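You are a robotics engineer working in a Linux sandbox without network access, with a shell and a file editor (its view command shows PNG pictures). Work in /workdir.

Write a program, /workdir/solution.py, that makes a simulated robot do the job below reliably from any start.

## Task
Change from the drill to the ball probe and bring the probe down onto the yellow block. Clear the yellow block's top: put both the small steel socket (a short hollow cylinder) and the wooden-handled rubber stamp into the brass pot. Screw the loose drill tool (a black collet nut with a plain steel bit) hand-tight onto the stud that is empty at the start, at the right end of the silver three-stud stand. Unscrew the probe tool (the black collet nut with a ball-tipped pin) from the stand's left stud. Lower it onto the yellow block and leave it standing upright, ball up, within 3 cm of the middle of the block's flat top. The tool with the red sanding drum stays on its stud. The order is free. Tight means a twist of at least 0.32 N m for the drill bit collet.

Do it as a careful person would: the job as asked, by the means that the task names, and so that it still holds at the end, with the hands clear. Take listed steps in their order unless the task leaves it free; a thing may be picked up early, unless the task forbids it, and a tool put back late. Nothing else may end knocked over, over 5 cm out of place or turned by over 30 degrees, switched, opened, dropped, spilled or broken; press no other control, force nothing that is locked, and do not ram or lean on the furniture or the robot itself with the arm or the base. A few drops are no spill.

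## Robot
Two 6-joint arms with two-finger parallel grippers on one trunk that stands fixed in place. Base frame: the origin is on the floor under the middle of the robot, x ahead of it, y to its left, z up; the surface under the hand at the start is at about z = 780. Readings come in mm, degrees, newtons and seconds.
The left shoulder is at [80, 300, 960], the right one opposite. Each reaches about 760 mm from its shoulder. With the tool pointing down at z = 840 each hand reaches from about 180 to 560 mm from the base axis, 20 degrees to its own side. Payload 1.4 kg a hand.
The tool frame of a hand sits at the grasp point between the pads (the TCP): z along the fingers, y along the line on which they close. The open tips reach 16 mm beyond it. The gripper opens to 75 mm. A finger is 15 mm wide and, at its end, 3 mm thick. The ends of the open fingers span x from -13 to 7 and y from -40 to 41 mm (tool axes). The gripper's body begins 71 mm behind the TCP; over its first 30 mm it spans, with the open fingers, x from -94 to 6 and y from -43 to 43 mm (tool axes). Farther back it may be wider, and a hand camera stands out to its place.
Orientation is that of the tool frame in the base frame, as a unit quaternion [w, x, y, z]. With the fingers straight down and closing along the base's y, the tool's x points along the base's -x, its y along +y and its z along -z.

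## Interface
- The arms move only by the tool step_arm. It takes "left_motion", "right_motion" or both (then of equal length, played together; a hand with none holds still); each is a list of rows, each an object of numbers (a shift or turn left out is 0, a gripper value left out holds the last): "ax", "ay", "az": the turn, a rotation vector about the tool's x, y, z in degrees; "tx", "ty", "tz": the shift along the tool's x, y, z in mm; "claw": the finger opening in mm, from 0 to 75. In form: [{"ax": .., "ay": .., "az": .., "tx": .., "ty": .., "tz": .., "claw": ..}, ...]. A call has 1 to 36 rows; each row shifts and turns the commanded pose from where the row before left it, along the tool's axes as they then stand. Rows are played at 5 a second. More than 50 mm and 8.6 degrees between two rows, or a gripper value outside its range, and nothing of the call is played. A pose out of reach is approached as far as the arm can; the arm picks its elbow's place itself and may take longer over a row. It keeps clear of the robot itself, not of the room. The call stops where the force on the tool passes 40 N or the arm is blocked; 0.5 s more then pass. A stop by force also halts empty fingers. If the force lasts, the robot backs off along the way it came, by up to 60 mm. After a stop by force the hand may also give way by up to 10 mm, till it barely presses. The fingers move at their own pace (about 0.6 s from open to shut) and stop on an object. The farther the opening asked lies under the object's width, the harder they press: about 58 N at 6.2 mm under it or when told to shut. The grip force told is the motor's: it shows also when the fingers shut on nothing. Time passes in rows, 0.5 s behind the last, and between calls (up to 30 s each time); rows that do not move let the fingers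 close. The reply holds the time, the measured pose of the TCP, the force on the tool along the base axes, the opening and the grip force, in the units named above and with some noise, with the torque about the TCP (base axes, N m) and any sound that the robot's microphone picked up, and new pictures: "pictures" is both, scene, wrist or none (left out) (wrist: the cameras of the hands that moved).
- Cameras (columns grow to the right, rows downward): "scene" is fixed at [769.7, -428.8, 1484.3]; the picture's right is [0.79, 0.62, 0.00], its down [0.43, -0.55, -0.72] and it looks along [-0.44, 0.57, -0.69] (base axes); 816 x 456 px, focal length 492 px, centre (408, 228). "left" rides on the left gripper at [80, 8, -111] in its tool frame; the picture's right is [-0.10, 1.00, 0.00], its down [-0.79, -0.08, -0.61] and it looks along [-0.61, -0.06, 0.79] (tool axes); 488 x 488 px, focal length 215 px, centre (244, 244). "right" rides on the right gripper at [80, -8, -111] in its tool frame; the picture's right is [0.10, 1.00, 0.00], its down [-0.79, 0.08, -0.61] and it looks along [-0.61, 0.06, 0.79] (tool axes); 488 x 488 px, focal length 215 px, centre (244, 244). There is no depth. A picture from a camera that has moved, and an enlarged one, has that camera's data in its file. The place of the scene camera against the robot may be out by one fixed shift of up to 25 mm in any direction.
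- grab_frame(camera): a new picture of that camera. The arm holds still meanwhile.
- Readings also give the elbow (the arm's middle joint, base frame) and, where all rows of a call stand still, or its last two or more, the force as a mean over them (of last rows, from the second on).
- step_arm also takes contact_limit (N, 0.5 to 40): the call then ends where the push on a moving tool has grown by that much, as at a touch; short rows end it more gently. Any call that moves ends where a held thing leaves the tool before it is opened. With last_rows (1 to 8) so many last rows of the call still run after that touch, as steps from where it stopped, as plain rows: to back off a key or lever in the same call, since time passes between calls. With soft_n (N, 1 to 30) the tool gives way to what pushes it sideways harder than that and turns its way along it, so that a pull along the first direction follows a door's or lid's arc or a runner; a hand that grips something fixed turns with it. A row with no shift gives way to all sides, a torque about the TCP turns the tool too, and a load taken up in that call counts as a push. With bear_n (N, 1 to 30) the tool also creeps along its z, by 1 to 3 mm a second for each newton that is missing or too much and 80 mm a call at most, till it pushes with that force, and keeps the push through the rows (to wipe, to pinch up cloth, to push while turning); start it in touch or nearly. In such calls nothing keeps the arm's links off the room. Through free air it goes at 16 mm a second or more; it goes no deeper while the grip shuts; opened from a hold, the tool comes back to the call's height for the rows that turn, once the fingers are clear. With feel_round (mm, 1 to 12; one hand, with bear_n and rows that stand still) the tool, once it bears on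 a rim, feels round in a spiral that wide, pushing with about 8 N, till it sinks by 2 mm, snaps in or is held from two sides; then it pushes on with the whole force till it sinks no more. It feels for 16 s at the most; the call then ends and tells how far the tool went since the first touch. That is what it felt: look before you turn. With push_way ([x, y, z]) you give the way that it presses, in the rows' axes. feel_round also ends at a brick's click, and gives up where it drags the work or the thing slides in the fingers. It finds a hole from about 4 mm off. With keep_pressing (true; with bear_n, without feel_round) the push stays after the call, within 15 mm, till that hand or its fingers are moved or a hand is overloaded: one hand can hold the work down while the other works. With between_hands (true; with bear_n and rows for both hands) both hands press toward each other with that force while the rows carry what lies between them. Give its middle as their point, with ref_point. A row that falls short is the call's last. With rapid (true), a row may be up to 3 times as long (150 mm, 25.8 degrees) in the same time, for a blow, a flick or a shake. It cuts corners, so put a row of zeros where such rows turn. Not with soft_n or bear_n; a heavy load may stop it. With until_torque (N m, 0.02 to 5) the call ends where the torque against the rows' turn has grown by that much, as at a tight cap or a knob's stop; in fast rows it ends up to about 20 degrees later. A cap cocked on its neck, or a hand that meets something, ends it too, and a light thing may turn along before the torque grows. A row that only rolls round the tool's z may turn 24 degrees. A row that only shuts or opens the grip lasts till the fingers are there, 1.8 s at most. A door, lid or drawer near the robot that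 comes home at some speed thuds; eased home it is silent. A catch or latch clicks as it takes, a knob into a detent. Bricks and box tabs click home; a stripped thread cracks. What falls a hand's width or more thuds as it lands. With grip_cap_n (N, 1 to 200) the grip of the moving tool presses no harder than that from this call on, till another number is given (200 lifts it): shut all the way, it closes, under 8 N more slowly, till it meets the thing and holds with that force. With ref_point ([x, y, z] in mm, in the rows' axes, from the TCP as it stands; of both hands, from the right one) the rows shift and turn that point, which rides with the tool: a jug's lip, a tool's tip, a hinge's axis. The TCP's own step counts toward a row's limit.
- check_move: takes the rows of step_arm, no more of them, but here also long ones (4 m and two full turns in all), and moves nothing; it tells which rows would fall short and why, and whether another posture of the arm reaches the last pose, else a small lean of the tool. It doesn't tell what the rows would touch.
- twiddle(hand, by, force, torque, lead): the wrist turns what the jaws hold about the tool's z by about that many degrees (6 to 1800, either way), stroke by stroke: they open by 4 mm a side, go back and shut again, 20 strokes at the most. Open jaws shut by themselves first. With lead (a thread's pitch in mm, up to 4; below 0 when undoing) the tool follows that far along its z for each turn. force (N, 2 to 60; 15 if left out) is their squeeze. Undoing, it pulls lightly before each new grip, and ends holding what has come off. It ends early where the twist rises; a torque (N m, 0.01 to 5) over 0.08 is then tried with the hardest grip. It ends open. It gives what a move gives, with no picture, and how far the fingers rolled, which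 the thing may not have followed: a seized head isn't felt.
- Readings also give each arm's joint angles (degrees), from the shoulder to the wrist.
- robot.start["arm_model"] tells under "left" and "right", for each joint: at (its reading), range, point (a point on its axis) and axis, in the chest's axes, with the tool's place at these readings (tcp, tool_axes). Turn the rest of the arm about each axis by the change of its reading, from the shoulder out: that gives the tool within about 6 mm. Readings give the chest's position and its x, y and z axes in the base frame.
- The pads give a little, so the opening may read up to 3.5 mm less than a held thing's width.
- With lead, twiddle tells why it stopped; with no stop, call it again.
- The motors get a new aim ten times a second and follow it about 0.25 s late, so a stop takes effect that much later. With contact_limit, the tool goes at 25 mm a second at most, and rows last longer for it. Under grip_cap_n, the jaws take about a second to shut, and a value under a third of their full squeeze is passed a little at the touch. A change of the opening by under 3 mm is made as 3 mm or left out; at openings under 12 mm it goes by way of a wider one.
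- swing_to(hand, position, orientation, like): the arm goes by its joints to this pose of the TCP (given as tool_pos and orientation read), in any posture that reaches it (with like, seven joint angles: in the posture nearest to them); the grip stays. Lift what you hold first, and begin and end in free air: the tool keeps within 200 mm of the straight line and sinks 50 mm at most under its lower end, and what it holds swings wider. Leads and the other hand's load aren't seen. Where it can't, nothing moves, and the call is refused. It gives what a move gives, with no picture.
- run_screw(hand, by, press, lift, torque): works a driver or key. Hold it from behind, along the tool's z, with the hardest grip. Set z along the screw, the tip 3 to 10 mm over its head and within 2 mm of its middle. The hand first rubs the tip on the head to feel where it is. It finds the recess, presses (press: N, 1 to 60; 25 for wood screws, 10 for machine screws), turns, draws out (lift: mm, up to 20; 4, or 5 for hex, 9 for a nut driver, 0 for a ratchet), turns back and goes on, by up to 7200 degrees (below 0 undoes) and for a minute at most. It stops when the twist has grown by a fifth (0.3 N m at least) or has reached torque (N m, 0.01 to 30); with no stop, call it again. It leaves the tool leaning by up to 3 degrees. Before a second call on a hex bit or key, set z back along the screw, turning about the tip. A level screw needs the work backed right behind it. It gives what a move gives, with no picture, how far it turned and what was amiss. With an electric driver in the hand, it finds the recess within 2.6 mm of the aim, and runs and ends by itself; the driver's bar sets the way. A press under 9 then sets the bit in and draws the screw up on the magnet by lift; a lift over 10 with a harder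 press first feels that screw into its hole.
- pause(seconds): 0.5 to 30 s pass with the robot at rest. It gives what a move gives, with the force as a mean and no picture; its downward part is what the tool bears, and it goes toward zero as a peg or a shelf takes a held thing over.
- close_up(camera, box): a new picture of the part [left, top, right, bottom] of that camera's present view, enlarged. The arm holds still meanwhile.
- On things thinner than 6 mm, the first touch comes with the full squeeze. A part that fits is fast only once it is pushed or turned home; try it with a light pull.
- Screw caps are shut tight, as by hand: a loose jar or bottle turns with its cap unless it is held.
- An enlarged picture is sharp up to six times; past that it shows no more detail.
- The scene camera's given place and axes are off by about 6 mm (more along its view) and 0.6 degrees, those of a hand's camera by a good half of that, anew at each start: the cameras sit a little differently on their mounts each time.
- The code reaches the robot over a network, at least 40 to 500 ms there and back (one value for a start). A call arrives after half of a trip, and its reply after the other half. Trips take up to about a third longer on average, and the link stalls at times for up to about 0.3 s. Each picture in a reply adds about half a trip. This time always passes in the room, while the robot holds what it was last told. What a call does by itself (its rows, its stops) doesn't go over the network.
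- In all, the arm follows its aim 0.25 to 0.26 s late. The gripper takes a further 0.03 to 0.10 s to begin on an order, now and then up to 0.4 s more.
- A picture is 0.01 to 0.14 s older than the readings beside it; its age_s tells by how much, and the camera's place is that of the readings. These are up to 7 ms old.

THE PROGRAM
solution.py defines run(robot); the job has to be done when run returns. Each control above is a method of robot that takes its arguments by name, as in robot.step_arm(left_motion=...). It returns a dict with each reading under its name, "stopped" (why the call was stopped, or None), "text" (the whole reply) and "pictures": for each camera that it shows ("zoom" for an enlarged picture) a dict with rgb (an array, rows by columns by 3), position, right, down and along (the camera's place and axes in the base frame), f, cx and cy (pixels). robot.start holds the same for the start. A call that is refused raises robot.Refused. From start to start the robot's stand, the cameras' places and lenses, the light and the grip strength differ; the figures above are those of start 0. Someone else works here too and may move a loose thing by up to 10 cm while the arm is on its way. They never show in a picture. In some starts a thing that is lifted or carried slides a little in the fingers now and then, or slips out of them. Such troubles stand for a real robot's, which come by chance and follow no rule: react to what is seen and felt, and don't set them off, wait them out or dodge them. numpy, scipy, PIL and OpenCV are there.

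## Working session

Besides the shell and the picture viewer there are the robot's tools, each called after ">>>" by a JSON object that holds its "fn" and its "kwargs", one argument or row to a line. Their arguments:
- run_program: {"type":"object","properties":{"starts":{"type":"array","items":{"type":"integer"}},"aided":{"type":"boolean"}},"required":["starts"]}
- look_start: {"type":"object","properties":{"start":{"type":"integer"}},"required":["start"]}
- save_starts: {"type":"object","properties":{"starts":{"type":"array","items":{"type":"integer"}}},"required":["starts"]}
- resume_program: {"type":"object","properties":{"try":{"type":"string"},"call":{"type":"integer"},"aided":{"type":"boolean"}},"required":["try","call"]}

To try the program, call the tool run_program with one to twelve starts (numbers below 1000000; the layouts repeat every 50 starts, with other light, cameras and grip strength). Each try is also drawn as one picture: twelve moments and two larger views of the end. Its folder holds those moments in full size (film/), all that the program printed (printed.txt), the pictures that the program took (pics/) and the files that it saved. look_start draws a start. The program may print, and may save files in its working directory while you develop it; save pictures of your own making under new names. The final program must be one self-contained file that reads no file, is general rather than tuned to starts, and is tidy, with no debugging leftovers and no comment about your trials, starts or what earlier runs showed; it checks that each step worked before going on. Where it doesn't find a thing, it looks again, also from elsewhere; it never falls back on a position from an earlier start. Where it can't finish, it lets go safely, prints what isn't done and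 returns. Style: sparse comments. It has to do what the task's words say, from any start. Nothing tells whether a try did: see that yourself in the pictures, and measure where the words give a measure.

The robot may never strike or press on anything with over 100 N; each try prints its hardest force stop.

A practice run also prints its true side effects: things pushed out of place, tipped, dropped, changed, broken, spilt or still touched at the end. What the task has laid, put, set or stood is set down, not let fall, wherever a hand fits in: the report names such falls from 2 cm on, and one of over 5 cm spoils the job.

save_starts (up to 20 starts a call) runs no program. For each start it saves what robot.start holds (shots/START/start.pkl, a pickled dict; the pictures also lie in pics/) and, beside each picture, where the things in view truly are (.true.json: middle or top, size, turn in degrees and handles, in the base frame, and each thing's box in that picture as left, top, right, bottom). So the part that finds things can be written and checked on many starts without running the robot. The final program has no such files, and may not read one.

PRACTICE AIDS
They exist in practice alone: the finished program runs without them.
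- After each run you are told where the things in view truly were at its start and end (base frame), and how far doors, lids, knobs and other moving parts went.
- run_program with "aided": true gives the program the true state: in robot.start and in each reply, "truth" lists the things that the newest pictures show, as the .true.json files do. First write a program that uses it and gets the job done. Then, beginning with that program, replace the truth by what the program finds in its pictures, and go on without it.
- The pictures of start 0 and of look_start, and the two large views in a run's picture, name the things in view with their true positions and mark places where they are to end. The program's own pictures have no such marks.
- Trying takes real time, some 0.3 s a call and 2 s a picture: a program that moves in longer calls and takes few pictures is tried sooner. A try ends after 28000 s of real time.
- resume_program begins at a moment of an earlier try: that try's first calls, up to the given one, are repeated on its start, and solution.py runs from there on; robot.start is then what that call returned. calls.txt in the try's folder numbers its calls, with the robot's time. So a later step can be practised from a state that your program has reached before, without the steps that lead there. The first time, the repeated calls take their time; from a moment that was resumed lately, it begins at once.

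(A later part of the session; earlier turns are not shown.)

```bash
cd /workdir; cat src/e_job.py; cat dev/dbg.py dev/build.sh dev/sol_dev.py
```

```text
# ---------------------------------------------------------------- the job

ASIDES = range(-48, 49, 12)
THREAD, PITCH = 5.5, 1.5
TIGHT = 0.62


def holding(place, thing, heading, tilt):
    """Hand pose with the pads on a thing that stands at a place."""
    R = swing(Z, place.axis) @ aimed(heading, tilt)
    return Pose(place @ (thing.height * Z) - R @ thing.pad, R)


class Job(Cell):
    def take_stock(self):
        views = self.survey()
        if not self.find_block(views):
            raise Trouble("the yellow block was not found")
        for thing, near, reach in ((self.stamp, self.top.p, 140), (self.socket, self.top.p, 140),
                                   (self.pot, self.stand.pose.p, 400), (self.drill, self.stand.pose.p, 350)):
            pose, share = max((self.spot(thing, view, near, reach) for view in views), key=lambda item: item[1])
            thing.pose = pose if share > SEEN else None

    def sight(self, arm, thing, reach):
        """Looks at a thing from where the hand is and updates its pose."""
        pose = self.refind(thing, arm.look(thing.pose @ thing.centre, thing.size + reach), thing.pose, reach)
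        thing.pose, thing.lost = pose or thing.pose, not pose
        return pose

    def confirm(self, arm, thing, reach):
        before = thing.pose.p
        if not self.sight(arm, thing, reach) or norm(thing.pose.p - before) > 20:
            raise Moved(f"the {thing.name} was not where it had been")

    def sight_on_stand(self, arm, thing, place):
        """Corrects the stand's place by a close look at a stud or at the tool on it."""
        pose = self.refind(thing, arm.look(place @ thing.centre, thing.size + 18), place, 14, 2)
        if not pose:
            raise Trouble(f"the {thing.name} does not show on the stand")
        self.stand.pose = self.stand.pose + (pose.p - place.p)

    def offset_on_stud(self, arm):
        """How far the held nut, resting on the right stud, is off its middle; both are measured in one picture."""
        view = arm.look(self.seat(-1).p, 32)
        view.blockers.remove(self.drill)
        self.drill.pose = fit(self.drill, self.drill.pose, [view], [3, 3, 0.3, 1, 1, 0.01])[0]
        arm.grip = arm.pose.inv @ self.drill.pose
        guess = Pose((*self.seat(-1).p[:2], self.drill.pose.p[2] - THREAD), self.stand.pose.R)
        seat = fit(self.stud, guess, [view], [3, 3, 0.1] + [0.01] * 3, [self.drill])[0]
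        self.stand.pose = self.stand.pose + (seat.p - self.seat(-1).p)
        return (self.drill.pose.p - seat.p) * (1, 1, 0)

    def check_grip(self, arm):
        """Measures how the held thing sits in the fingers."""
        thing = arm.held
        view = arm.look_in_hand(arm.grip @ thing.centre, thing.size + 14)
        loose = 6 if thing is self.stamp else 1.5
        sd = [4, 1, 4, loose, 6, loose]
        pose, share, _ = fit(thing, arm.grip, [view], sd, reaches=(5, 4, 3, 2, 1.2, 0.8))
        if share < SEEN + 0.2:
            places = np.array([(x, 0, z) for x, z in grid((0, 0), 16, 2)])
            attitudes = [arm.grip.turned_about(thing.pad, lean * Y) for lean in range(-32, 33, 8)]
            pose, share, _ = detect(thing, view, places, attitudes, 2, sd, guesses=[pose])
        if share > SEEN:
            arm.grip = pose

    def search(self, arm, thing):
        """Looks for a thing whose place is not known, with every camera if need be."""
        if thing.pose and not thing.lost:
            return
        near = thing.pose.p if thing.pose else self.top.p if thing in (self.socket, self.stamp) else self.seat(-2).p
        near = np.r_[near[:2], TABLE + 30]

        def views():
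            if arm.away:
                yield arm.look(near, 170), 140
            for eye, aside, reach in ((arm, 0, 200), (arm, 30, 200), (self.other(arm), 0, 300)):
                eye.travel(eye.viewpoint(near, 100 + reach, 38, aside * arm.sign))
                yield eye.look(near, reach), reach
            self.other(arm).park()
            view = View(self.picture("scene", self.scene, self.top.p, 300))
            if found := self.find_stand(view, self.stand.pose.p, 60, [bearing(self.stand.pose.R[:, 0])]):
                view.pose = view.pose + (self.stand.pose.p - found[0].p)
            yield view, 400

        for view, reach in views():
            pose, share = self.spot(thing, view, near, reach)
            if share > SEEN:
                thing.pose, thing.lost = pose, False
                return
        raise Trouble(f"the {thing.name} was not found")

    # ------------------------------------------------------------ picking and placing

    def grasp_for(self, arm, thing, place, least=0, most=60):
        """Cost, hand pose, heading and tilt of the steepest free grasp."""
        heading = arm.heading_to(place.p)
        candidates = [(tilt + 0.15 * abs(aside), holding(place, thing, heading + aside, tilt), heading + aside, tilt)
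                      for tilt in range(least, most + 1, 5) for aside in ASIDES]
        return arm.choose(candidates, thing.width + 18, [thing])

    def close_on(self, arm, thing):
        arm.claw(0)
        if abs(arm.opening - thing.width) > 4:
            arm.claw(thing.width + 18)
            raise Trouble(f"the fingers missed the {thing.name}")

    def pick(self, arm, thing, least=0, most=60):
        """Grips and lifts a thing, with the hand tilted within those bounds."""
        plan = self.grasp_for(arm, thing, thing.pose, least, most)
        if not plan:
            raise Trouble(f"the {thing.name} is out of reach")

        def grasp():
            return holding(thing.pose, thing, *plan[2:])

        arm.travel(arm.above(grasp(), thing.skin[:, 2].max() - thing.height + 30), thing.width + 22)
        self.confirm(arm, thing, 30)
        arm.line(grasp() + 16 * Z, 10)
        arm.settle(grasp() + 12 * Z, 2, 3)
        self.confirm(arm, thing, 10)
        arm.line(grasp(), 5)
        arm.settle(grasp(), 1.8)
        self.close_on(arm, thing)
        arm.held, arm.grip = thing, arm.pose.inv @ thing.pose
        arm.line(arm.pose + 18 * Z, 6)
        self.check_grip(arm)

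    def release(self, arm, wider, rise):
        thing, arm.held = arm.held, None
        thing.pose = arm.pose @ arm.grip
        arm.claw(arm.opening + wider)
        arm.through([arm.pose + 8 * Z, *(arm.above(arm.pose, up) for up in np.arange(16, rise, 12))])

    def touch_down(self, arm, way):
        made, lag = arm.feel(-way, 10)
        if made >= way:
            raise Trouble(f"the {arm.held.name} met no surface")
        arm.ease(lag)

    def set_down(self, arm, place):
        """Stands the held thing on a place and sees that it stands there."""
        thing, natural = arm.held, arm.heading_to(place.p)

        def plan():
            candidates = []
            for aside, lean in itertools.product(ASIDES, (0, 5, 10)):
                pose = arm.upright(place, natural + aside)
                candidates.append((0.15 * abs(aside) + 8 * lean, pose.turned_about(place.p, -lean * pose.R @ Y) + lean / 4 * Z))
            if not (best := arm.choose(candidates, thing.width + 14)):
                raise Trouble(f"the {thing.name} cannot be set down at {place.p.round()}")
            return best[1]

        arm.travel(plan() + 26 * Z)
        self.check_grip(arm)
        goal = plan()
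        arm.line(goal + 16 * Z, 6)
        arm.settle(goal + 14 * Z, 3, 3)
        self.touch_down(arm, 32)
        self.release(arm, 16, thing.skin[:, 2].max() - thing.height + 30)
        self.confirm(arm, thing, 15)

    # ------------------------------------------------------------ threads

    def sweep(self, arm, thing, seat):
        """The rising headings of the longest free stroke around a seat."""
        natural = arm.heading_to(seat.p)
        runs = [[]]
        for heading in natural + np.arange(-104, 105, 8):
            if arm.choose([(0, arm.upright(seat, heading))], thing.width + 14, [thing], 32):
                runs[-1].append(heading)
            else:
                runs.append([])
        run = max(runs, key=len)
        if len(run) < 6:
            raise Trouble(f"there is no room to turn the {thing.name}")
        return sorted(sorted(run, key=lambda heading: abs(heading - natural))[:16])

    def stroke(self, arm, seat, headings, **options):
        """Turns the hand around a seat from where it is to the last heading."""
        sense = np.sign(headings[-1] - headings[0])
        ahead = [heading for heading in headings if sense * (heading - arm.heading) > 3]
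        return arm.through([arm.upright(seat, heading) for heading in ahead or headings[-1:]], **options)

    def grip_on_stud(self, arm, thing, k, heading):
        def over(height):
            return arm.upright(self.seat(k) + height * Z, heading)

        thing.pose = self.seat(k)
        arm.travel(arm.above(over(0), 90), thing.width + 22)
        self.sight_on_stand(arm, thing, self.seat(k))
        arm.line(over(14), 10)
        self.sight_on_stand(arm, thing, self.seat(k))
        arm.line(over(0), 5)
        arm.settle(over(0), 1.5)
        thing.pose = self.seat(k)
        self.close_on(arm, thing)

    def regrip(self, arm, thing, seat, headings):
        arm.claw(thing.width + 16)
        self.stroke(arm, seat, headings[::-1])
        arm.settle(arm.upright(seat, headings[0]), 1.5, 3)
        self.close_on(arm, thing)

    def comes_off(self, arm, pressed=0.0):
        """Pulls lightly at the gripped nut and tells whether it comes along."""
        risen, lag = arm.feel(9, 16 + pressed, 11 + pressed)
        if risen < 9:
            arm.line(arm.pose + (pressed - lag - risen) * Z)
        return risen >= 9

    def unscrew(self, arm, thing, k, headings):
        height = 0.0
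        for _ in range(36):
            self.stroke(arm, self.seat(k) + height * Z, headings)
            height = min(THREAD, height + PITCH * (headings[-1] - headings[0]) / 360)
            if self.comes_off(arm):
                arm.held = thing
                return
            self.regrip(arm, thing, self.seat(k) + height * Z, headings)
        raise Trouble(f"the {thing.name} did not come off")

    def start_thread(self, arm, headings):
        """Sets the nut on the right stud and turns it till it holds against a pull."""
        def over(height):
            return arm.upright(self.seat(-1) + height * Z, headings[0])

        arm.travel(over(32))
        arm.settle(over(24), 2.5, 3)
        self.check_grip(arm)
        self.sight_on_stand(arm, self.stud, self.seat(-1))
        for _ in range(8):
            arm.line(over(THREAD + 6), 5)
            arm.settle(over(THREAD + 4), 1.2, 4)
            lag = arm.feel(-16, 7)[1]
            for _ in range(3):
                offset = self.offset_on_stud(arm)
                if norm(offset) < 1.2 or norm(offset) > 5:
                    break
                arm.line(arm.pose + -offset)
            if norm(offset) < 2:
                self.stroke(arm, self.seat(-1) + THREAD * Z, headings[:11])
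                if not self.comes_off(arm, lag):
                    return arm.ease(lag)
            else:
                arm.line(arm.pose + (lag + 6) * Z)
        raise Trouble("the nut did not catch the thread")

    def tighten(self, arm):
        """Turns on in small steps till the twist, the joints' friction included, is well over what is asked."""
        twists = [0.0]
        while len(twists) < 16 and min(twists[-2:]) < TIGHT:
            arm.through([arm.pose.turned_about(arm.pose @ arm.grip.p, -2.5 * Z)])
            twists.append(arm.reads("moment")[2])
        return min(twists[-2:]) >= TIGHT

    def mount_drill(self):
        arm, drill = self.right, self.drill
        if not self.threaded and arm.held is not drill:
            self.search(arm, drill)
            self.pick(arm, drill, 20)
        headings, height = self.sweep(arm, drill, self.seat(-1))[::-1], 0.0
        if self.threaded:
            self.threaded, drill.lost = False, True
            self.grip_on_stud(arm, drill, -1, headings[0])
        else:
            self.start_thread(arm, headings)
            height = THREAD
        self.threaded, arm.held, drill.pose, drill.lost = True, None, self.seat(-1), False
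        for _ in range(36):
            stopped = self.stroke(arm, self.seat(-1) + height * Z, headings, until_torque=0.25)
            height = max(0, height - PITCH * (headings[0] - arm.heading) / 360)
            self.regrip(arm, drill, self.seat(-1) + height * Z, headings)
            if stopped and self.tighten(arm):
                break
        else:
            raise Trouble("the drill tool did not come tight")
        if height > THREAD / 2:
            self.unscrew(arm, drill, -1, headings[::-1])
            self.threaded = False
            raise Trouble("the nut jammed on the thread")
        arm.claw(drill.width + 18)
        arm.line(arm.above(arm.pose, 85))
        self.sight_on_stand(arm, drill, self.seat(-1))

    def move_probe(self):
        arm, probe = self.left, self.probe
        if self.unscrewed and arm.held is not probe:
            self.search(arm, probe)
            if norm(probe.pose.p - self.top.p) < 15 and self.sight(arm, probe, 15):
                return
        if arm.held is not probe:
            if not (plan := self.grasp_for(arm, probe, self.top, 20)):
                raise Trouble("there is no room for the probe tool on the block")
            if self.unscrewed:
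                self.pick(arm, probe, plan[3])
            else:
                arm.grip = holding(Pose(), probe, 0, plan[3]).inv
                headings = self.sweep(arm, probe, self.seat(1))
                self.grip_on_stud(arm, probe, 1, headings[0])
                self.unscrew(arm, probe, 1, headings)
                self.unscrewed = True
                self.check_grip(arm)
        self.set_down(arm, self.top)
        if norm(probe.pose.p - self.top.p) > 15:
            raise Trouble("the probe tool stands off the block's middle")

    # ------------------------------------------------------------ the pot

    def pass_over(self, thing, least, most):
        """The left hand moves a thing along the block to where the right hand gets at it."""
        foot = thing.skin[thing.skin[:, 2] < 5][:, :2].max()
        places = [self.top @ Pose((*xy, 0)) for xy in grid((0, 0), 140, 12)]
        places = [place for place in places if self.inside_ring(place.p) > max(foot - 8, 14)
                  and self.left.gap(place.p + np.outer((10, 30), Z), [thing, self.block]) > min(foot + 10, 35)]
        for place in sorted(places, key=lambda place: norm(place.p - self.right.points[0]))[:30]:
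            if self.grasp_for(self.right, thing, place, least, most):
                if self.left.held is thing:
                    return self.set_down(self.left, place)
                plans = [[self.grasp_for(self.left, thing, pose, tilt, tilt) for pose in (place, thing.pose)] for tilt in range(20, 61, 5)]
                if plans := [(max(a[0], b[0]), a[3]) for a, b in plans if a and b]:
                    self.pick(self.left, thing, min(plans)[1], min(plans)[1])
                    return self.set_down(self.left, place)
        raise Trouble(f"the {thing.name} cannot be passed to the right hand")

    def socket_release(self, arm):
        """The hand pose that has the socket lowest in the pot and near its far wall."""
        load, natural = arm.grip @ self.socket.skin, arm.heading_to(self.pot.pose.p)
        body = np.vstack([load, arm.body(self.socket.width + 4)])
        for drop in range(0, 45, 3):
            candidates = []
            for tilt, aside, out in itertools.product(range(20, 66, 3), (-12, 0, 12), range(8, 25, 4)):
                R = aimed(natural + aside, tilt)
                spot = self.pot.pose.p + turn(Z * (natural + aside)) @ (out * X)
                pose = Pose(spot - (load @ R.T).mean(0) * (1, 1, 0) + (POT_FLOOR + drop - (load @ R.T)[:, 2].min()) * Z, R)
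                gap = self.pot.distance(pose @ body)
                if gap > 3.5:
                    candidates.append((-4 * gap - 0.8 * out, pose))
            if best := arm.choose(candidates, self.socket.width + 4, [self.pot], 60):
                return best[1]
        raise Trouble("the pot is out of reach")

    def stamp_release(self, arm):
        """The hand pose that stands the stamp in the pot's taper."""
        natural, candidates = arm.heading_to(self.pot.pose.p), []
        place = self.pot.pose + STAMP_SEAT * Z
        for aside, lean in itertools.product(range(-36, 37, 6), (0, 4, 8)):
            pose = arm.upright(place, natural + aside)
            candidates.append((0.1 * abs(aside) + 4 * lean, pose.turned_about(place.p, -lean * pose.R @ Y)))
        if not (best := arm.choose(candidates, self.stamp.width + 10, rise=75)):
            raise Trouble("the pot is out of reach")
        return best[1]

    def put_in_pot(self, thing):
        arm, pot = self.right, self.pot
        self.search(arm, pot)
        if arm.held is not thing:
            if self.left.held is not thing:
                self.search(arm, thing)
            natural = arm.heading_to(pot.pose.p)
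            least = next((tilt for tilt in range(20, 60, 5) if arm.solve(holding(pot.pose + 100 * Z, thing, natural, tilt), 19) is not None), 60)
            least, most = (least, 60) if thing is self.stamp else (least - 10, 55)
            if self.left.held is thing or not self.grasp_for(arm, thing, thing.pose, least, most):
                self.pass_over(thing, least, most)
            self.pick(arm, thing, least, most)
        release = self.stamp_release if thing is self.stamp else self.socket_release

        def over_rim(pose, gap):
            return arm.above(pose, pot.pose.p[2] + POT.top + gap - (pose @ arm.grip @ thing.skin)[:, 2].min())

        arm.travel(over_rim(release(arm), 30))
        self.check_grip(arm)
        self.confirm(arm, pot, 25)
        goal = release(arm)
        arm.line(over_rim(goal, 12), 8)
        arm.settle(over_rim(goal, 8), 2, 3)
        self.confirm(arm, pot, 8)
        goal = release(arm)
        arm.settle(over_rim(goal, 4), 1.5)
        if thing is self.stamp:
            arm.line(goal + 22 * Z, 6)
            self.touch_down(arm, 52)
        else:
            arm.line(goal + 6 * Z, 6)
            arm.settle(goal, 2, 3)
        self.release(arm, 10 if thing is self.stamp else 5, 110)
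        thing.lost = True
        self.sight(arm, pot, 15)

    # ------------------------------------------------------------ attempts

    def back_off(self):
        for arm in self.arms:
            if arm.away:
                if not arm.held:
                    arm.claw(arm.opening + 18)
                arm.line(arm.above(arm.pose, min(60, 940 - arm.pose.p[2])), 10)

    def attempt(self, step, *arguments):
        """Runs a step till it works; gives the last trouble if it never does."""
        patience, reason = 10, None
        while patience > 0:
            try:
                if reason:
                    self.back_off()
                return step(*arguments)
            except (Trouble, self.robot.Refused) as trouble:
                patience, reason = patience - (1 if isinstance(trouble, Moved) else 2), trouble
        return reason


def run(robot):
    job = Job(robot)
    job.attempt(job.take_stock)
    steps = {"screw the drill tool onto the right stud": (job.mount_drill,),
             "put the socket into the pot": (job.put_in_pot, job.socket),
             "put the stamp into the pot": (job.put_in_pot, job.stamp),
             "stand the probe tool on the block": (job.move_probe,)}
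    for name, step in steps.items():
        if trouble := job.attempt(*step):
            print(f"Not done: {name} ({trouble}).")
    for arm in job.arms:
        job.attempt(arm.park)
"Development wrapper: logs calls, keeps pictures and fits."
import sys, pickle, time, traceback, numpy as np, cv2
import core
from core import *
np.set_printoptions(precision=1,suppress=True,linewidth=220)
LOG=open('log.txt','w',buffering=1)
def log(*a): print(*a,file=LOG)
class Spy:
    def __init__(s,robot):
        s.r=robot; s.start=robot.start; s.Refused=robot.Refused; s.n=0; s.truth={t['name']:t for t in robot.start.get('truth',[])}; s.calls=[]
    def __getattr__(s,name):
        def f(**k):
            r=getattr(s.r,name)(**k); s.n+=1
            for t in r.get('truth',[]): s.truth[t['name']]=t
            h='left' if 'left_motion' in k or k.get('hand')=='left' or k.get('camera')=='left' else 'right'
            rows=k.get(h+'_motion',[]); o={a:b for a,b in k.items() if not a.endswith('motion')}
            ex=[l for l in r['text'].split('\n') if not l.startswith(('left_','right_','time_s','chest','left joints','right joints','(truth','truth'))]
            if name in('close_up','grab_frame'): log(f'#{s.n} {name} {o}')
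            else: log(f"#{s.n} t={r.get('time_s')} {name} {h[0]} n={len(rows)} {[round(x['claw'],1) for x in rows if 'claw' in x] or ''} {o or ''} p={r.get(h+'_tool_pos')} F={r.get(h+'_contact_force')} M={r.get(h+'_moment')} w={r.get(h+'_grip_width')} g={r.get(h+'_grasp_force')}",*([f"STOP {r['stopped']}"] if r['stopped'] else []),*[e[:400] for e in ex])
            s.calls.append((name,k,r))
            return r
        return f
N=[0]
def overlay(view,P,tag):
    im=np.clip(np.exp(view.log)-20,0,255); im=(255*(im/255)**.75).astype(np.uint8)
    for u,v in view.project(P).round().astype(int):
        if 0<=v<im.shape[0] and 0<=u<im.shape[1]: im[v,u]=(0,255,0)
    N[0]+=1; cv2.imwrite(f'fit{N[0]:03d}_{tag}.jpg',im[...,::-1],[1,93])
def show(thing,pose,view,tag=''):
    overlay(view,thing.outline(pose,view.pose.p,.8)[0] if pose else np.zeros((0,3)),thing.name.split()[0]+tag)
_detect=core.detect
def detect(thing,view,*a,**k):
    t=time.process_time(); r=_detect(thing,view,*a,**k); show(thing,r[0],view)
    log(f'   detect[{N[0]}] {thing.name}',*( [r[0].p,turn_of(r[0].R)] if r[0] else []),'share %.2f'%r[1],'%.1fs'%(time.process_time()-t)); return r
core.detect=detect
_ff=core.find_fingers
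def find_fingers(view,w):
    r=_ff(view,w); log('   fingers',r[0],'%.2f'%r[1]); return r
core.find_fingers=find_fingers
def wrap_run(body):
    def run(robot):
        s=Spy(robot)
        try: body(s)
        except BaseException: log(traceback.format_exc()); print(traceback.format_exc()[-400:])
        finally:
            for n,k,r in s.calls: r.pop('text',None)
            pickle.dump((dict(robot.start),s.calls),open('calls.pkl','wb'))
    return run
_fit=core.fit
def fit(thing,pose,views,*a,**k):
    r=_fit(thing,pose,views,*a,**k)
    if sys._getframe(1).f_code.co_name not in ('detect',):
        show(thing,r[0],views[0],'fit'); log(f'   fit[{N[0]}] {thing.name}',r[0].p,turn_of(r[0].R),'moved',pose.twist_to(r[0]),'share %.2f'%r[1])
    return r
core.fit=fit
def tr(robot,name):
    t=robot.truth[name]; return {k:t[k] for k in t if k in('centre','yaw','tilt','foot_top_z')}
def save(c,name):
    r,c.robot=c.robot,None; rd=c.reading; c.reading={k:v for k,v in rd.items() if k!='pictures'}
    pickle.dump(c,open(f'{name}.pkl','wb')); c.robot,c.reading=r,rd; log('SAVED',name,'after call',getattr(r,'n',None))
def load(path,robot):
    c=pickle.load(open(path,'rb')); c.robot=robot; c.reading.update(robot.start); return c
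def trace(cls,name):
    f=getattr(cls,name)
    def g(self,*a,**k):
        if name!='feel': log(f'X> {name}',*[x.name for x in a if isinstance(x,Thing)],*[x for x in a if isinstance(x,(int,float))])
        t=time.process_time()
        try: r=f(self,*a,**k)
        except Trouble as e: log(f'X! {name}: {e}'); raise
        if name=='feel' and a[0]>0: return r
        if name in ('comes_off','tighten','offset_on_stud','check_grip','feel'): log('X<',name,np.array(r,float) if r is not None else None)
        if name.endswith('_release'):
            arm=a[0]; log('X<',name,r.p-self.pot.pose.p,'tilt %.0f'%angle(r.axis,-Z),'low %.0f'%((r@arm.grip@arm.held.skin)[:,2].min()-784),'%.1fs'%(time.process_time()-t))
        return r
    setattr(cls,name,g)
for n in 'take_stock mount_drill put_in_pot move_probe pick set_down search pass_over start_thread unscrew grip_on_stud back_off tighten offset_on_stud socket_release stamp_release release'.split():
    if hasattr(core.Job,n): trace(core.Job,n)
trace(core.Arm,'feel')
#!/bin/bash
cat /workdir/src/[a-z]_*.py > /workdir/dev/core.py
import sys; sys.path.insert(0,'/workdir/dev')
from dbg import *
import core
run=wrap_run(core.run)
```

```bash
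cd /workdir/runs/019_start3; ls | grep -v '^fit'; ls film; grep -n -E "STOP|heard" log.txt | cut -c1-420 | grep -v torque | head; n=$(grep -n "left the tool" log.txt | head -1 | cut -d: -f1); sed -n "$((n-26)),$((n+4))p" log.txt | cut -c1-260
```

```text
calls.pkl
calls.txt
film
film.png
log.txt
pics
printed.txt
solution.py
00_0s.png
01_25s.png
02_58s.png
03_92s.png
04_121s.png
05_166s.png
06_218s.png
07_275s.png
08_371s.png
09_505s.png
10_626s.png
11_732s.png
226:#167 t=297.9 step_arm r n=11   p=[660.0, -63.1, 921.8] F=[-12.6, -5.1, -2.7] M=[0.02, -0.08, 0.0] w=0.0 g=42.4 STOP stopped in row 11 (right hand): the held thing left the tool; the commanded pose is now the measured one heard: thud stopped in row 11 (right hand): the held thing left the tool; the commanded pose is now the measured one
#148 t=271.1 step_arm l n=3   p=[566.4, 79.3, 888.8] F=[-0.9, 0.2, -2.6] M=[-0.02, -0.04, -0.03] w=33.8 g=0.0
#149 close_up {'camera': 'left', 'box': [201, 153, 283, 234]}
   detect[33] socket [572.   82.3 831.2] [  4.3   1.2 -36.8] share 0.86 0.3s
X> pick socket 35 55
#150 t=275.5 step_arm l n=15   p=[295.4, 357.4, 987.5] F=[4.9, 0.2, 3.5] M=[-0.01, 0.05, -0.01] w=33.8 g=0.1
#151 t=280.0 step_arm r n=19 [39.8]  p=[569.4, 65.5, 890.0] F=[-13.4, -8.1, -1.2] M=[-0.08, 0.08, -0.01] w=39.9 g=0.0
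#152 close_up {'camera': 'right', 'box': [189, 113, 316, 240]}
   detect[34] socket [572.3  88.5 831.4] [  3.9   1.5 -36.8] share 0.83 0.4s
#153 t=281.7 step_arm r n=2   p=[572.5, 75.5, 875.1] F=[-10.6, -8.5, -0.7] M=[-0.01, 0.01, 0.05] w=39.9 g=0.0
#154 t=282.5 step_arm r n=1   p=[570.6, 79.7, 873.0] F=[-0.3, 0.2, 1.0] M=[-0.01, -0.02, -0.05] w=39.9 g=0.1
#155 t=283.4 step_arm r n=1   p=[567.1, 76.8, 864.5] F=[-6.1, -5.4, -0.4] M=[0.01, -0.08, -0.03] w=39.9 g=0.0
#156 t=284.2 step_arm r n=1   p=[569.5, 78.9, 876.9] F=[0.6, 0.0, 0.0] M=[0.03, 0.01, 0.07] w=39.9 g=0.0
#157 close_up {'camera': 'right', 'box': [204, 150, 285, 232]}
   detect[35] socket [572.5  88.9 832.3] [  3.8   1.6 -36.8] share 0.80 0.2s
#158 t=286.1 step_arm r n=4   p=[567.4, 76.5, 852.2] F=[1.9, 0.7, 1.0] M=[-0.03, 0.08, 0.03] w=39.9 g=0.1
#159 t=286.9 step_arm r n=1   p=[568.9, 77.6, 853.7] F=[-3.6, -2.7, -1.6] M=[0.0, -0.06, 0.06] w=39.9 g=0.1
#160 t=287.7 step_arm r n=1   p=[569.1, 77.1, 855.3] F=[7.0, 4.9, -1.3] M=[-0.01, 0.03, -0.01] w=39.9 g=0.0
#161 t=288.6 step_arm r n=1   p=[568.0, 77.2, 856.7] F=[-0.2, -0.4, -2.4] M=[0.04, -0.03, 0.0] w=39.9 g=0.1
#162 t=289.5 step_arm r n=1   p=[569.5, 79.1, 864.6] F=[0.1, 0.0, 0.4] M=[-0.05, 0.05, 0.0] w=39.9 g=0.1
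#163 t=290.3 step_arm r n=1   p=[570.0, 77.5, 859.3] F=[-10.9, -6.4, -0.6] M=[0.04, -0.11, -0.11] w=39.9 g=0.2
#164 t=291.5 step_arm r n=2 [0.0]  p=[569.7, 78.3, 861.1] F=[-7.0, -4.3, 0.0] M=[0.04, -0.07, 0.0] w=17.9 g=56.2
#165 t=292.9 step_arm r n=4   p=[569.5, 77.2, 876.7] F=[-5.9, -4.4, -2.6] M=[0.05, -0.05, 0.02] w=17.9 g=56.6
#166 close_up {'camera': 'right', 'box': [201, 170, 289, 259]}
   fit[36] socket [15.1 -0.1 29. ] [  86.2 -115.6  -32.3] moved [-0.4  0.3  0.6  0.1  0.6 -0.1] share 0.80
X> socket_release
X< socket_release [ 9.6  3.9 60.8] tilt 47 low 26 1.6s
#167 t=297.9 step_arm r n=11   p=[660.0, -63.1, 921.8] F=[-12.6, -5.1, -2.7] M=[0.02, -0.08, 0.0] w=0.0 g=42.4 STOP stopped in row 11 (right hand): the held thing left the tool; the commanded pose is now the measured one heard: thud stopped in row 11 (right ha
X! put_in_pot: the socket slipped out of the fingers
X> back_off
#168 t=300.1 step_arm r n=2 [18.0]  p=[660.7, -63.0, 925.9] F=[-0.4, -0.8, 0.1] M=[-0.03, -0.01, -0.02] w=17.9 g=0.1
#169 t=301.1 step_arm r n=2   p=[652.2, -66.1, 917.3] F=[1.7, 1.2, -2.0] M=[-0.02, -0.03, 0.0] w=17.9 g=0.0
```

```bash
cd /workdir/runs; ls | tail -30 | tr '\n' ' '; for r in 019_start*; do echo $r; grep -A3 -E "\[0.0\] .* w=(1[0-9]|2[0-9]|3[0-3])\." $r/log.txt | grep -E "\[0.0\]|fit" | sed -E 's/F=\[[^]]*\] M=\[[^]]*\]//' | cut -c1-150; done
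```

```text
002_start1 004_start0 005_start4 005_start9 006_start1 007_start0 007_start1 008_start1 009_start0 010_start1 011_start1 012_start1 013_start1 014_start1 015_start0 016_start0 017_start0 017_start7 018_start0 018_start7 019_start0 019_start1 019_start2 019_start3 019_start4 019_start5 019_start0
#129 t=294.7 step_arm l n=2 [0.0]  p=[576.2, 146.2, 864.0]  w=16.2 g=57.8
   fit[31] socket [ 7.3 -0.4 30.7] [ -21.1 -152.7    4.6] moved [-0.5 -1.   1.   0.3  1.1 -0.1] share 0.88
#153 t=335.9 step_arm r n=2 [0.0]  p=[519.1, 21.0, 851.7]  w=16.0 g=57.5
   fit[36] socket [ 9.6  0.5 31.9] [  77.3 -130.8  -20.3] moved [-3.3  0.6  2.5 -0.4  0.2  0.2] share 0.90
#177 t=377.1 step_arm r n=2 [0.0]  p=[585.5, 69.6, 877.4]  w=29.8 g=57.9
   fit[43] stamp [41.9  0.3 42.8] [  39.4 -123.6  -18.5] moved [ 0.7 -0.   0.2  0.2  1.4  0.5] share 0.79
019_start1
#147 t=266.4 step_arm l n=2 [0.0]  p=[681.8, 144.9, 864.4]  w=16.0 g=58.9
#188 t=315.1 step_arm r n=2 [0.0]  p=[621.6, 22.8, 871.9]  w=17.3 g=58.5
#231 t=372.6 step_arm l n=2 [0.0]  p=[683.9, 76.9, 887.2]  w=29.9 g=58.8
#273 t=423.0 step_arm r n=2 [0.0]  p=[630.1, 27.7, 901.3]  w=29.9 g=59.0
   fit[49] stamp [36.5  0.  44.7] [  66.1 -117.1  -30.4] moved [ 0.7 -0.9  1.5 -1.  -0.4 -1.2] share 0.77
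019_start2
#147 t=246.0 step_arm l n=2 [0.0]  p=[625.0, 92.2, 870.8]  w=16.0 g=58.8
#190 t=291.6 step_arm r n=2 [0.0]  p=[595.8, -40.4, 859.7]  w=16.0 g=59.2
   fit[37] socket [ 9.4  0.5 28.4] [  77.4 -125.8  -24.1] moved [-1.1 -0.7  1.2 -0.2  0.6  0.2] share 0.81
#217 t=323.2 step_arm r n=2 [0.0]  p=[628.2, 25.5, 897.4]  w=29.8 g=59.2
   fit[44] stamp [41.2  0.2 43.3] [  34.2 -124.7  -16.1] moved [ 0.6  0.1 -0.5  0.2  1.6  0.5] share 0.85
019_start3
#134 t=256.0 step_arm l n=2 [0.0]  p=[627.1, 192.3, 870.2]  w=17.9 g=55.8
   fit[31] socket [10.6 -0.2 28.8] [ -13.3 -149.7    3.6] moved [ 0.7 -0.2  0.3 -0.2 -0.   0.1] share 0.89
#164 t=291.5 step_arm r n=2 [0.0]  p=[569.7, 78.3, 861.1]  w=17.9 g=56.2
   fit[36] socket [15.1 -0.1 29. ] [  86.2 -115.6  -32.3] moved [-0.4  0.3  0.6  0.1  0.6 -0.1] share 0.80
#204 t=437.8 step_arm l n=2 [0.0]  p=[627.4, 124.4, 899.3]  w=29.6 g=55.9
   fit[56] stamp [36.  -0.3 52.5] [163.3 -22.6 -58.1] moved [-0.4 -0.9 -0.   0.2 -1.2  0.5] share 0.78
#233 t=472.7 step_arm r n=2 [0.0]  p=[582.4, 74.6, 887.7]  w=30.0 g=56.1
   fit[61] stamp [38.3 -1.3 46.9] [-122.4  -80.3   49.7] moved [-1.1 -0.4 -0.5  0.4 -0.1 -1.1] share 0.76
019_start4
#128 t=288.4 step_arm l n=2 [0.0]  p=[625.1, 143.5, 869.6]  w=16.1 g=57.1
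   fit[31] socket [13.9  0.4 29.9] [ -18.5 -138.9    7.4] moved [-0.5 -0.6  2.1 -0.2 -0.2  0.2] share 0.91
#152 t=327.4 step_arm r n=2 [0.0]  p=[573.4, 24.4, 856.3]  w=18.0 g=56.8
   fit[36] socket [ 9.4 -0.2 24.6] [  83.7 -123.3  -27. ] moved [ 0.4 -0.4  0.6  0.3  0.1 -0.2] share 0.88
#179 t=372.0 step_arm r n=2 [0.0]  p=[627.9, 76.5, 894.9]  w=29.8 g=57.0
   fit[43] stamp [46.1 -0.1 34.3] [-136.6  -41.7   79.2] moved [-1.5 -0.3 -0.5  0.1 -0.1  0.3] share 0.83
019_start5
#136 t=263.9 step_arm l n=2 [0.0]  p=[577.5, 140.8, 868.0]  w=16.2 g=56.7
   fit[31] socket [ 7.6 -0.2 30.4] [ -22.4 -153.3    4.8] moved [-1.3 -0.7  1.2 -0.1  0.2  0. ] share 0.84
#160 t=297.2 step_arm r n=2 [0.0]  p=[526.6, 19.0, 856.7]  w=16.2 g=57.1
   fit[36] socket [ 7.1  0.1 32.3] [  64.3 -143.5  -13.6] moved [-2.7  0.6  0.9 -0.4 -0.7  0.2] share 0.94
#185 t=330.7 step_arm r n=2 [0.0]  p=[585.5, 71.7, 884.9]  w=29.8 g=57.3
   fit[43] stamp [41.2 -0.  42.1] [-144.   -45.8   67.3] moved [-0.3 -1.  -0.7 -0.5 -0.  -0.4] share 0.82
```

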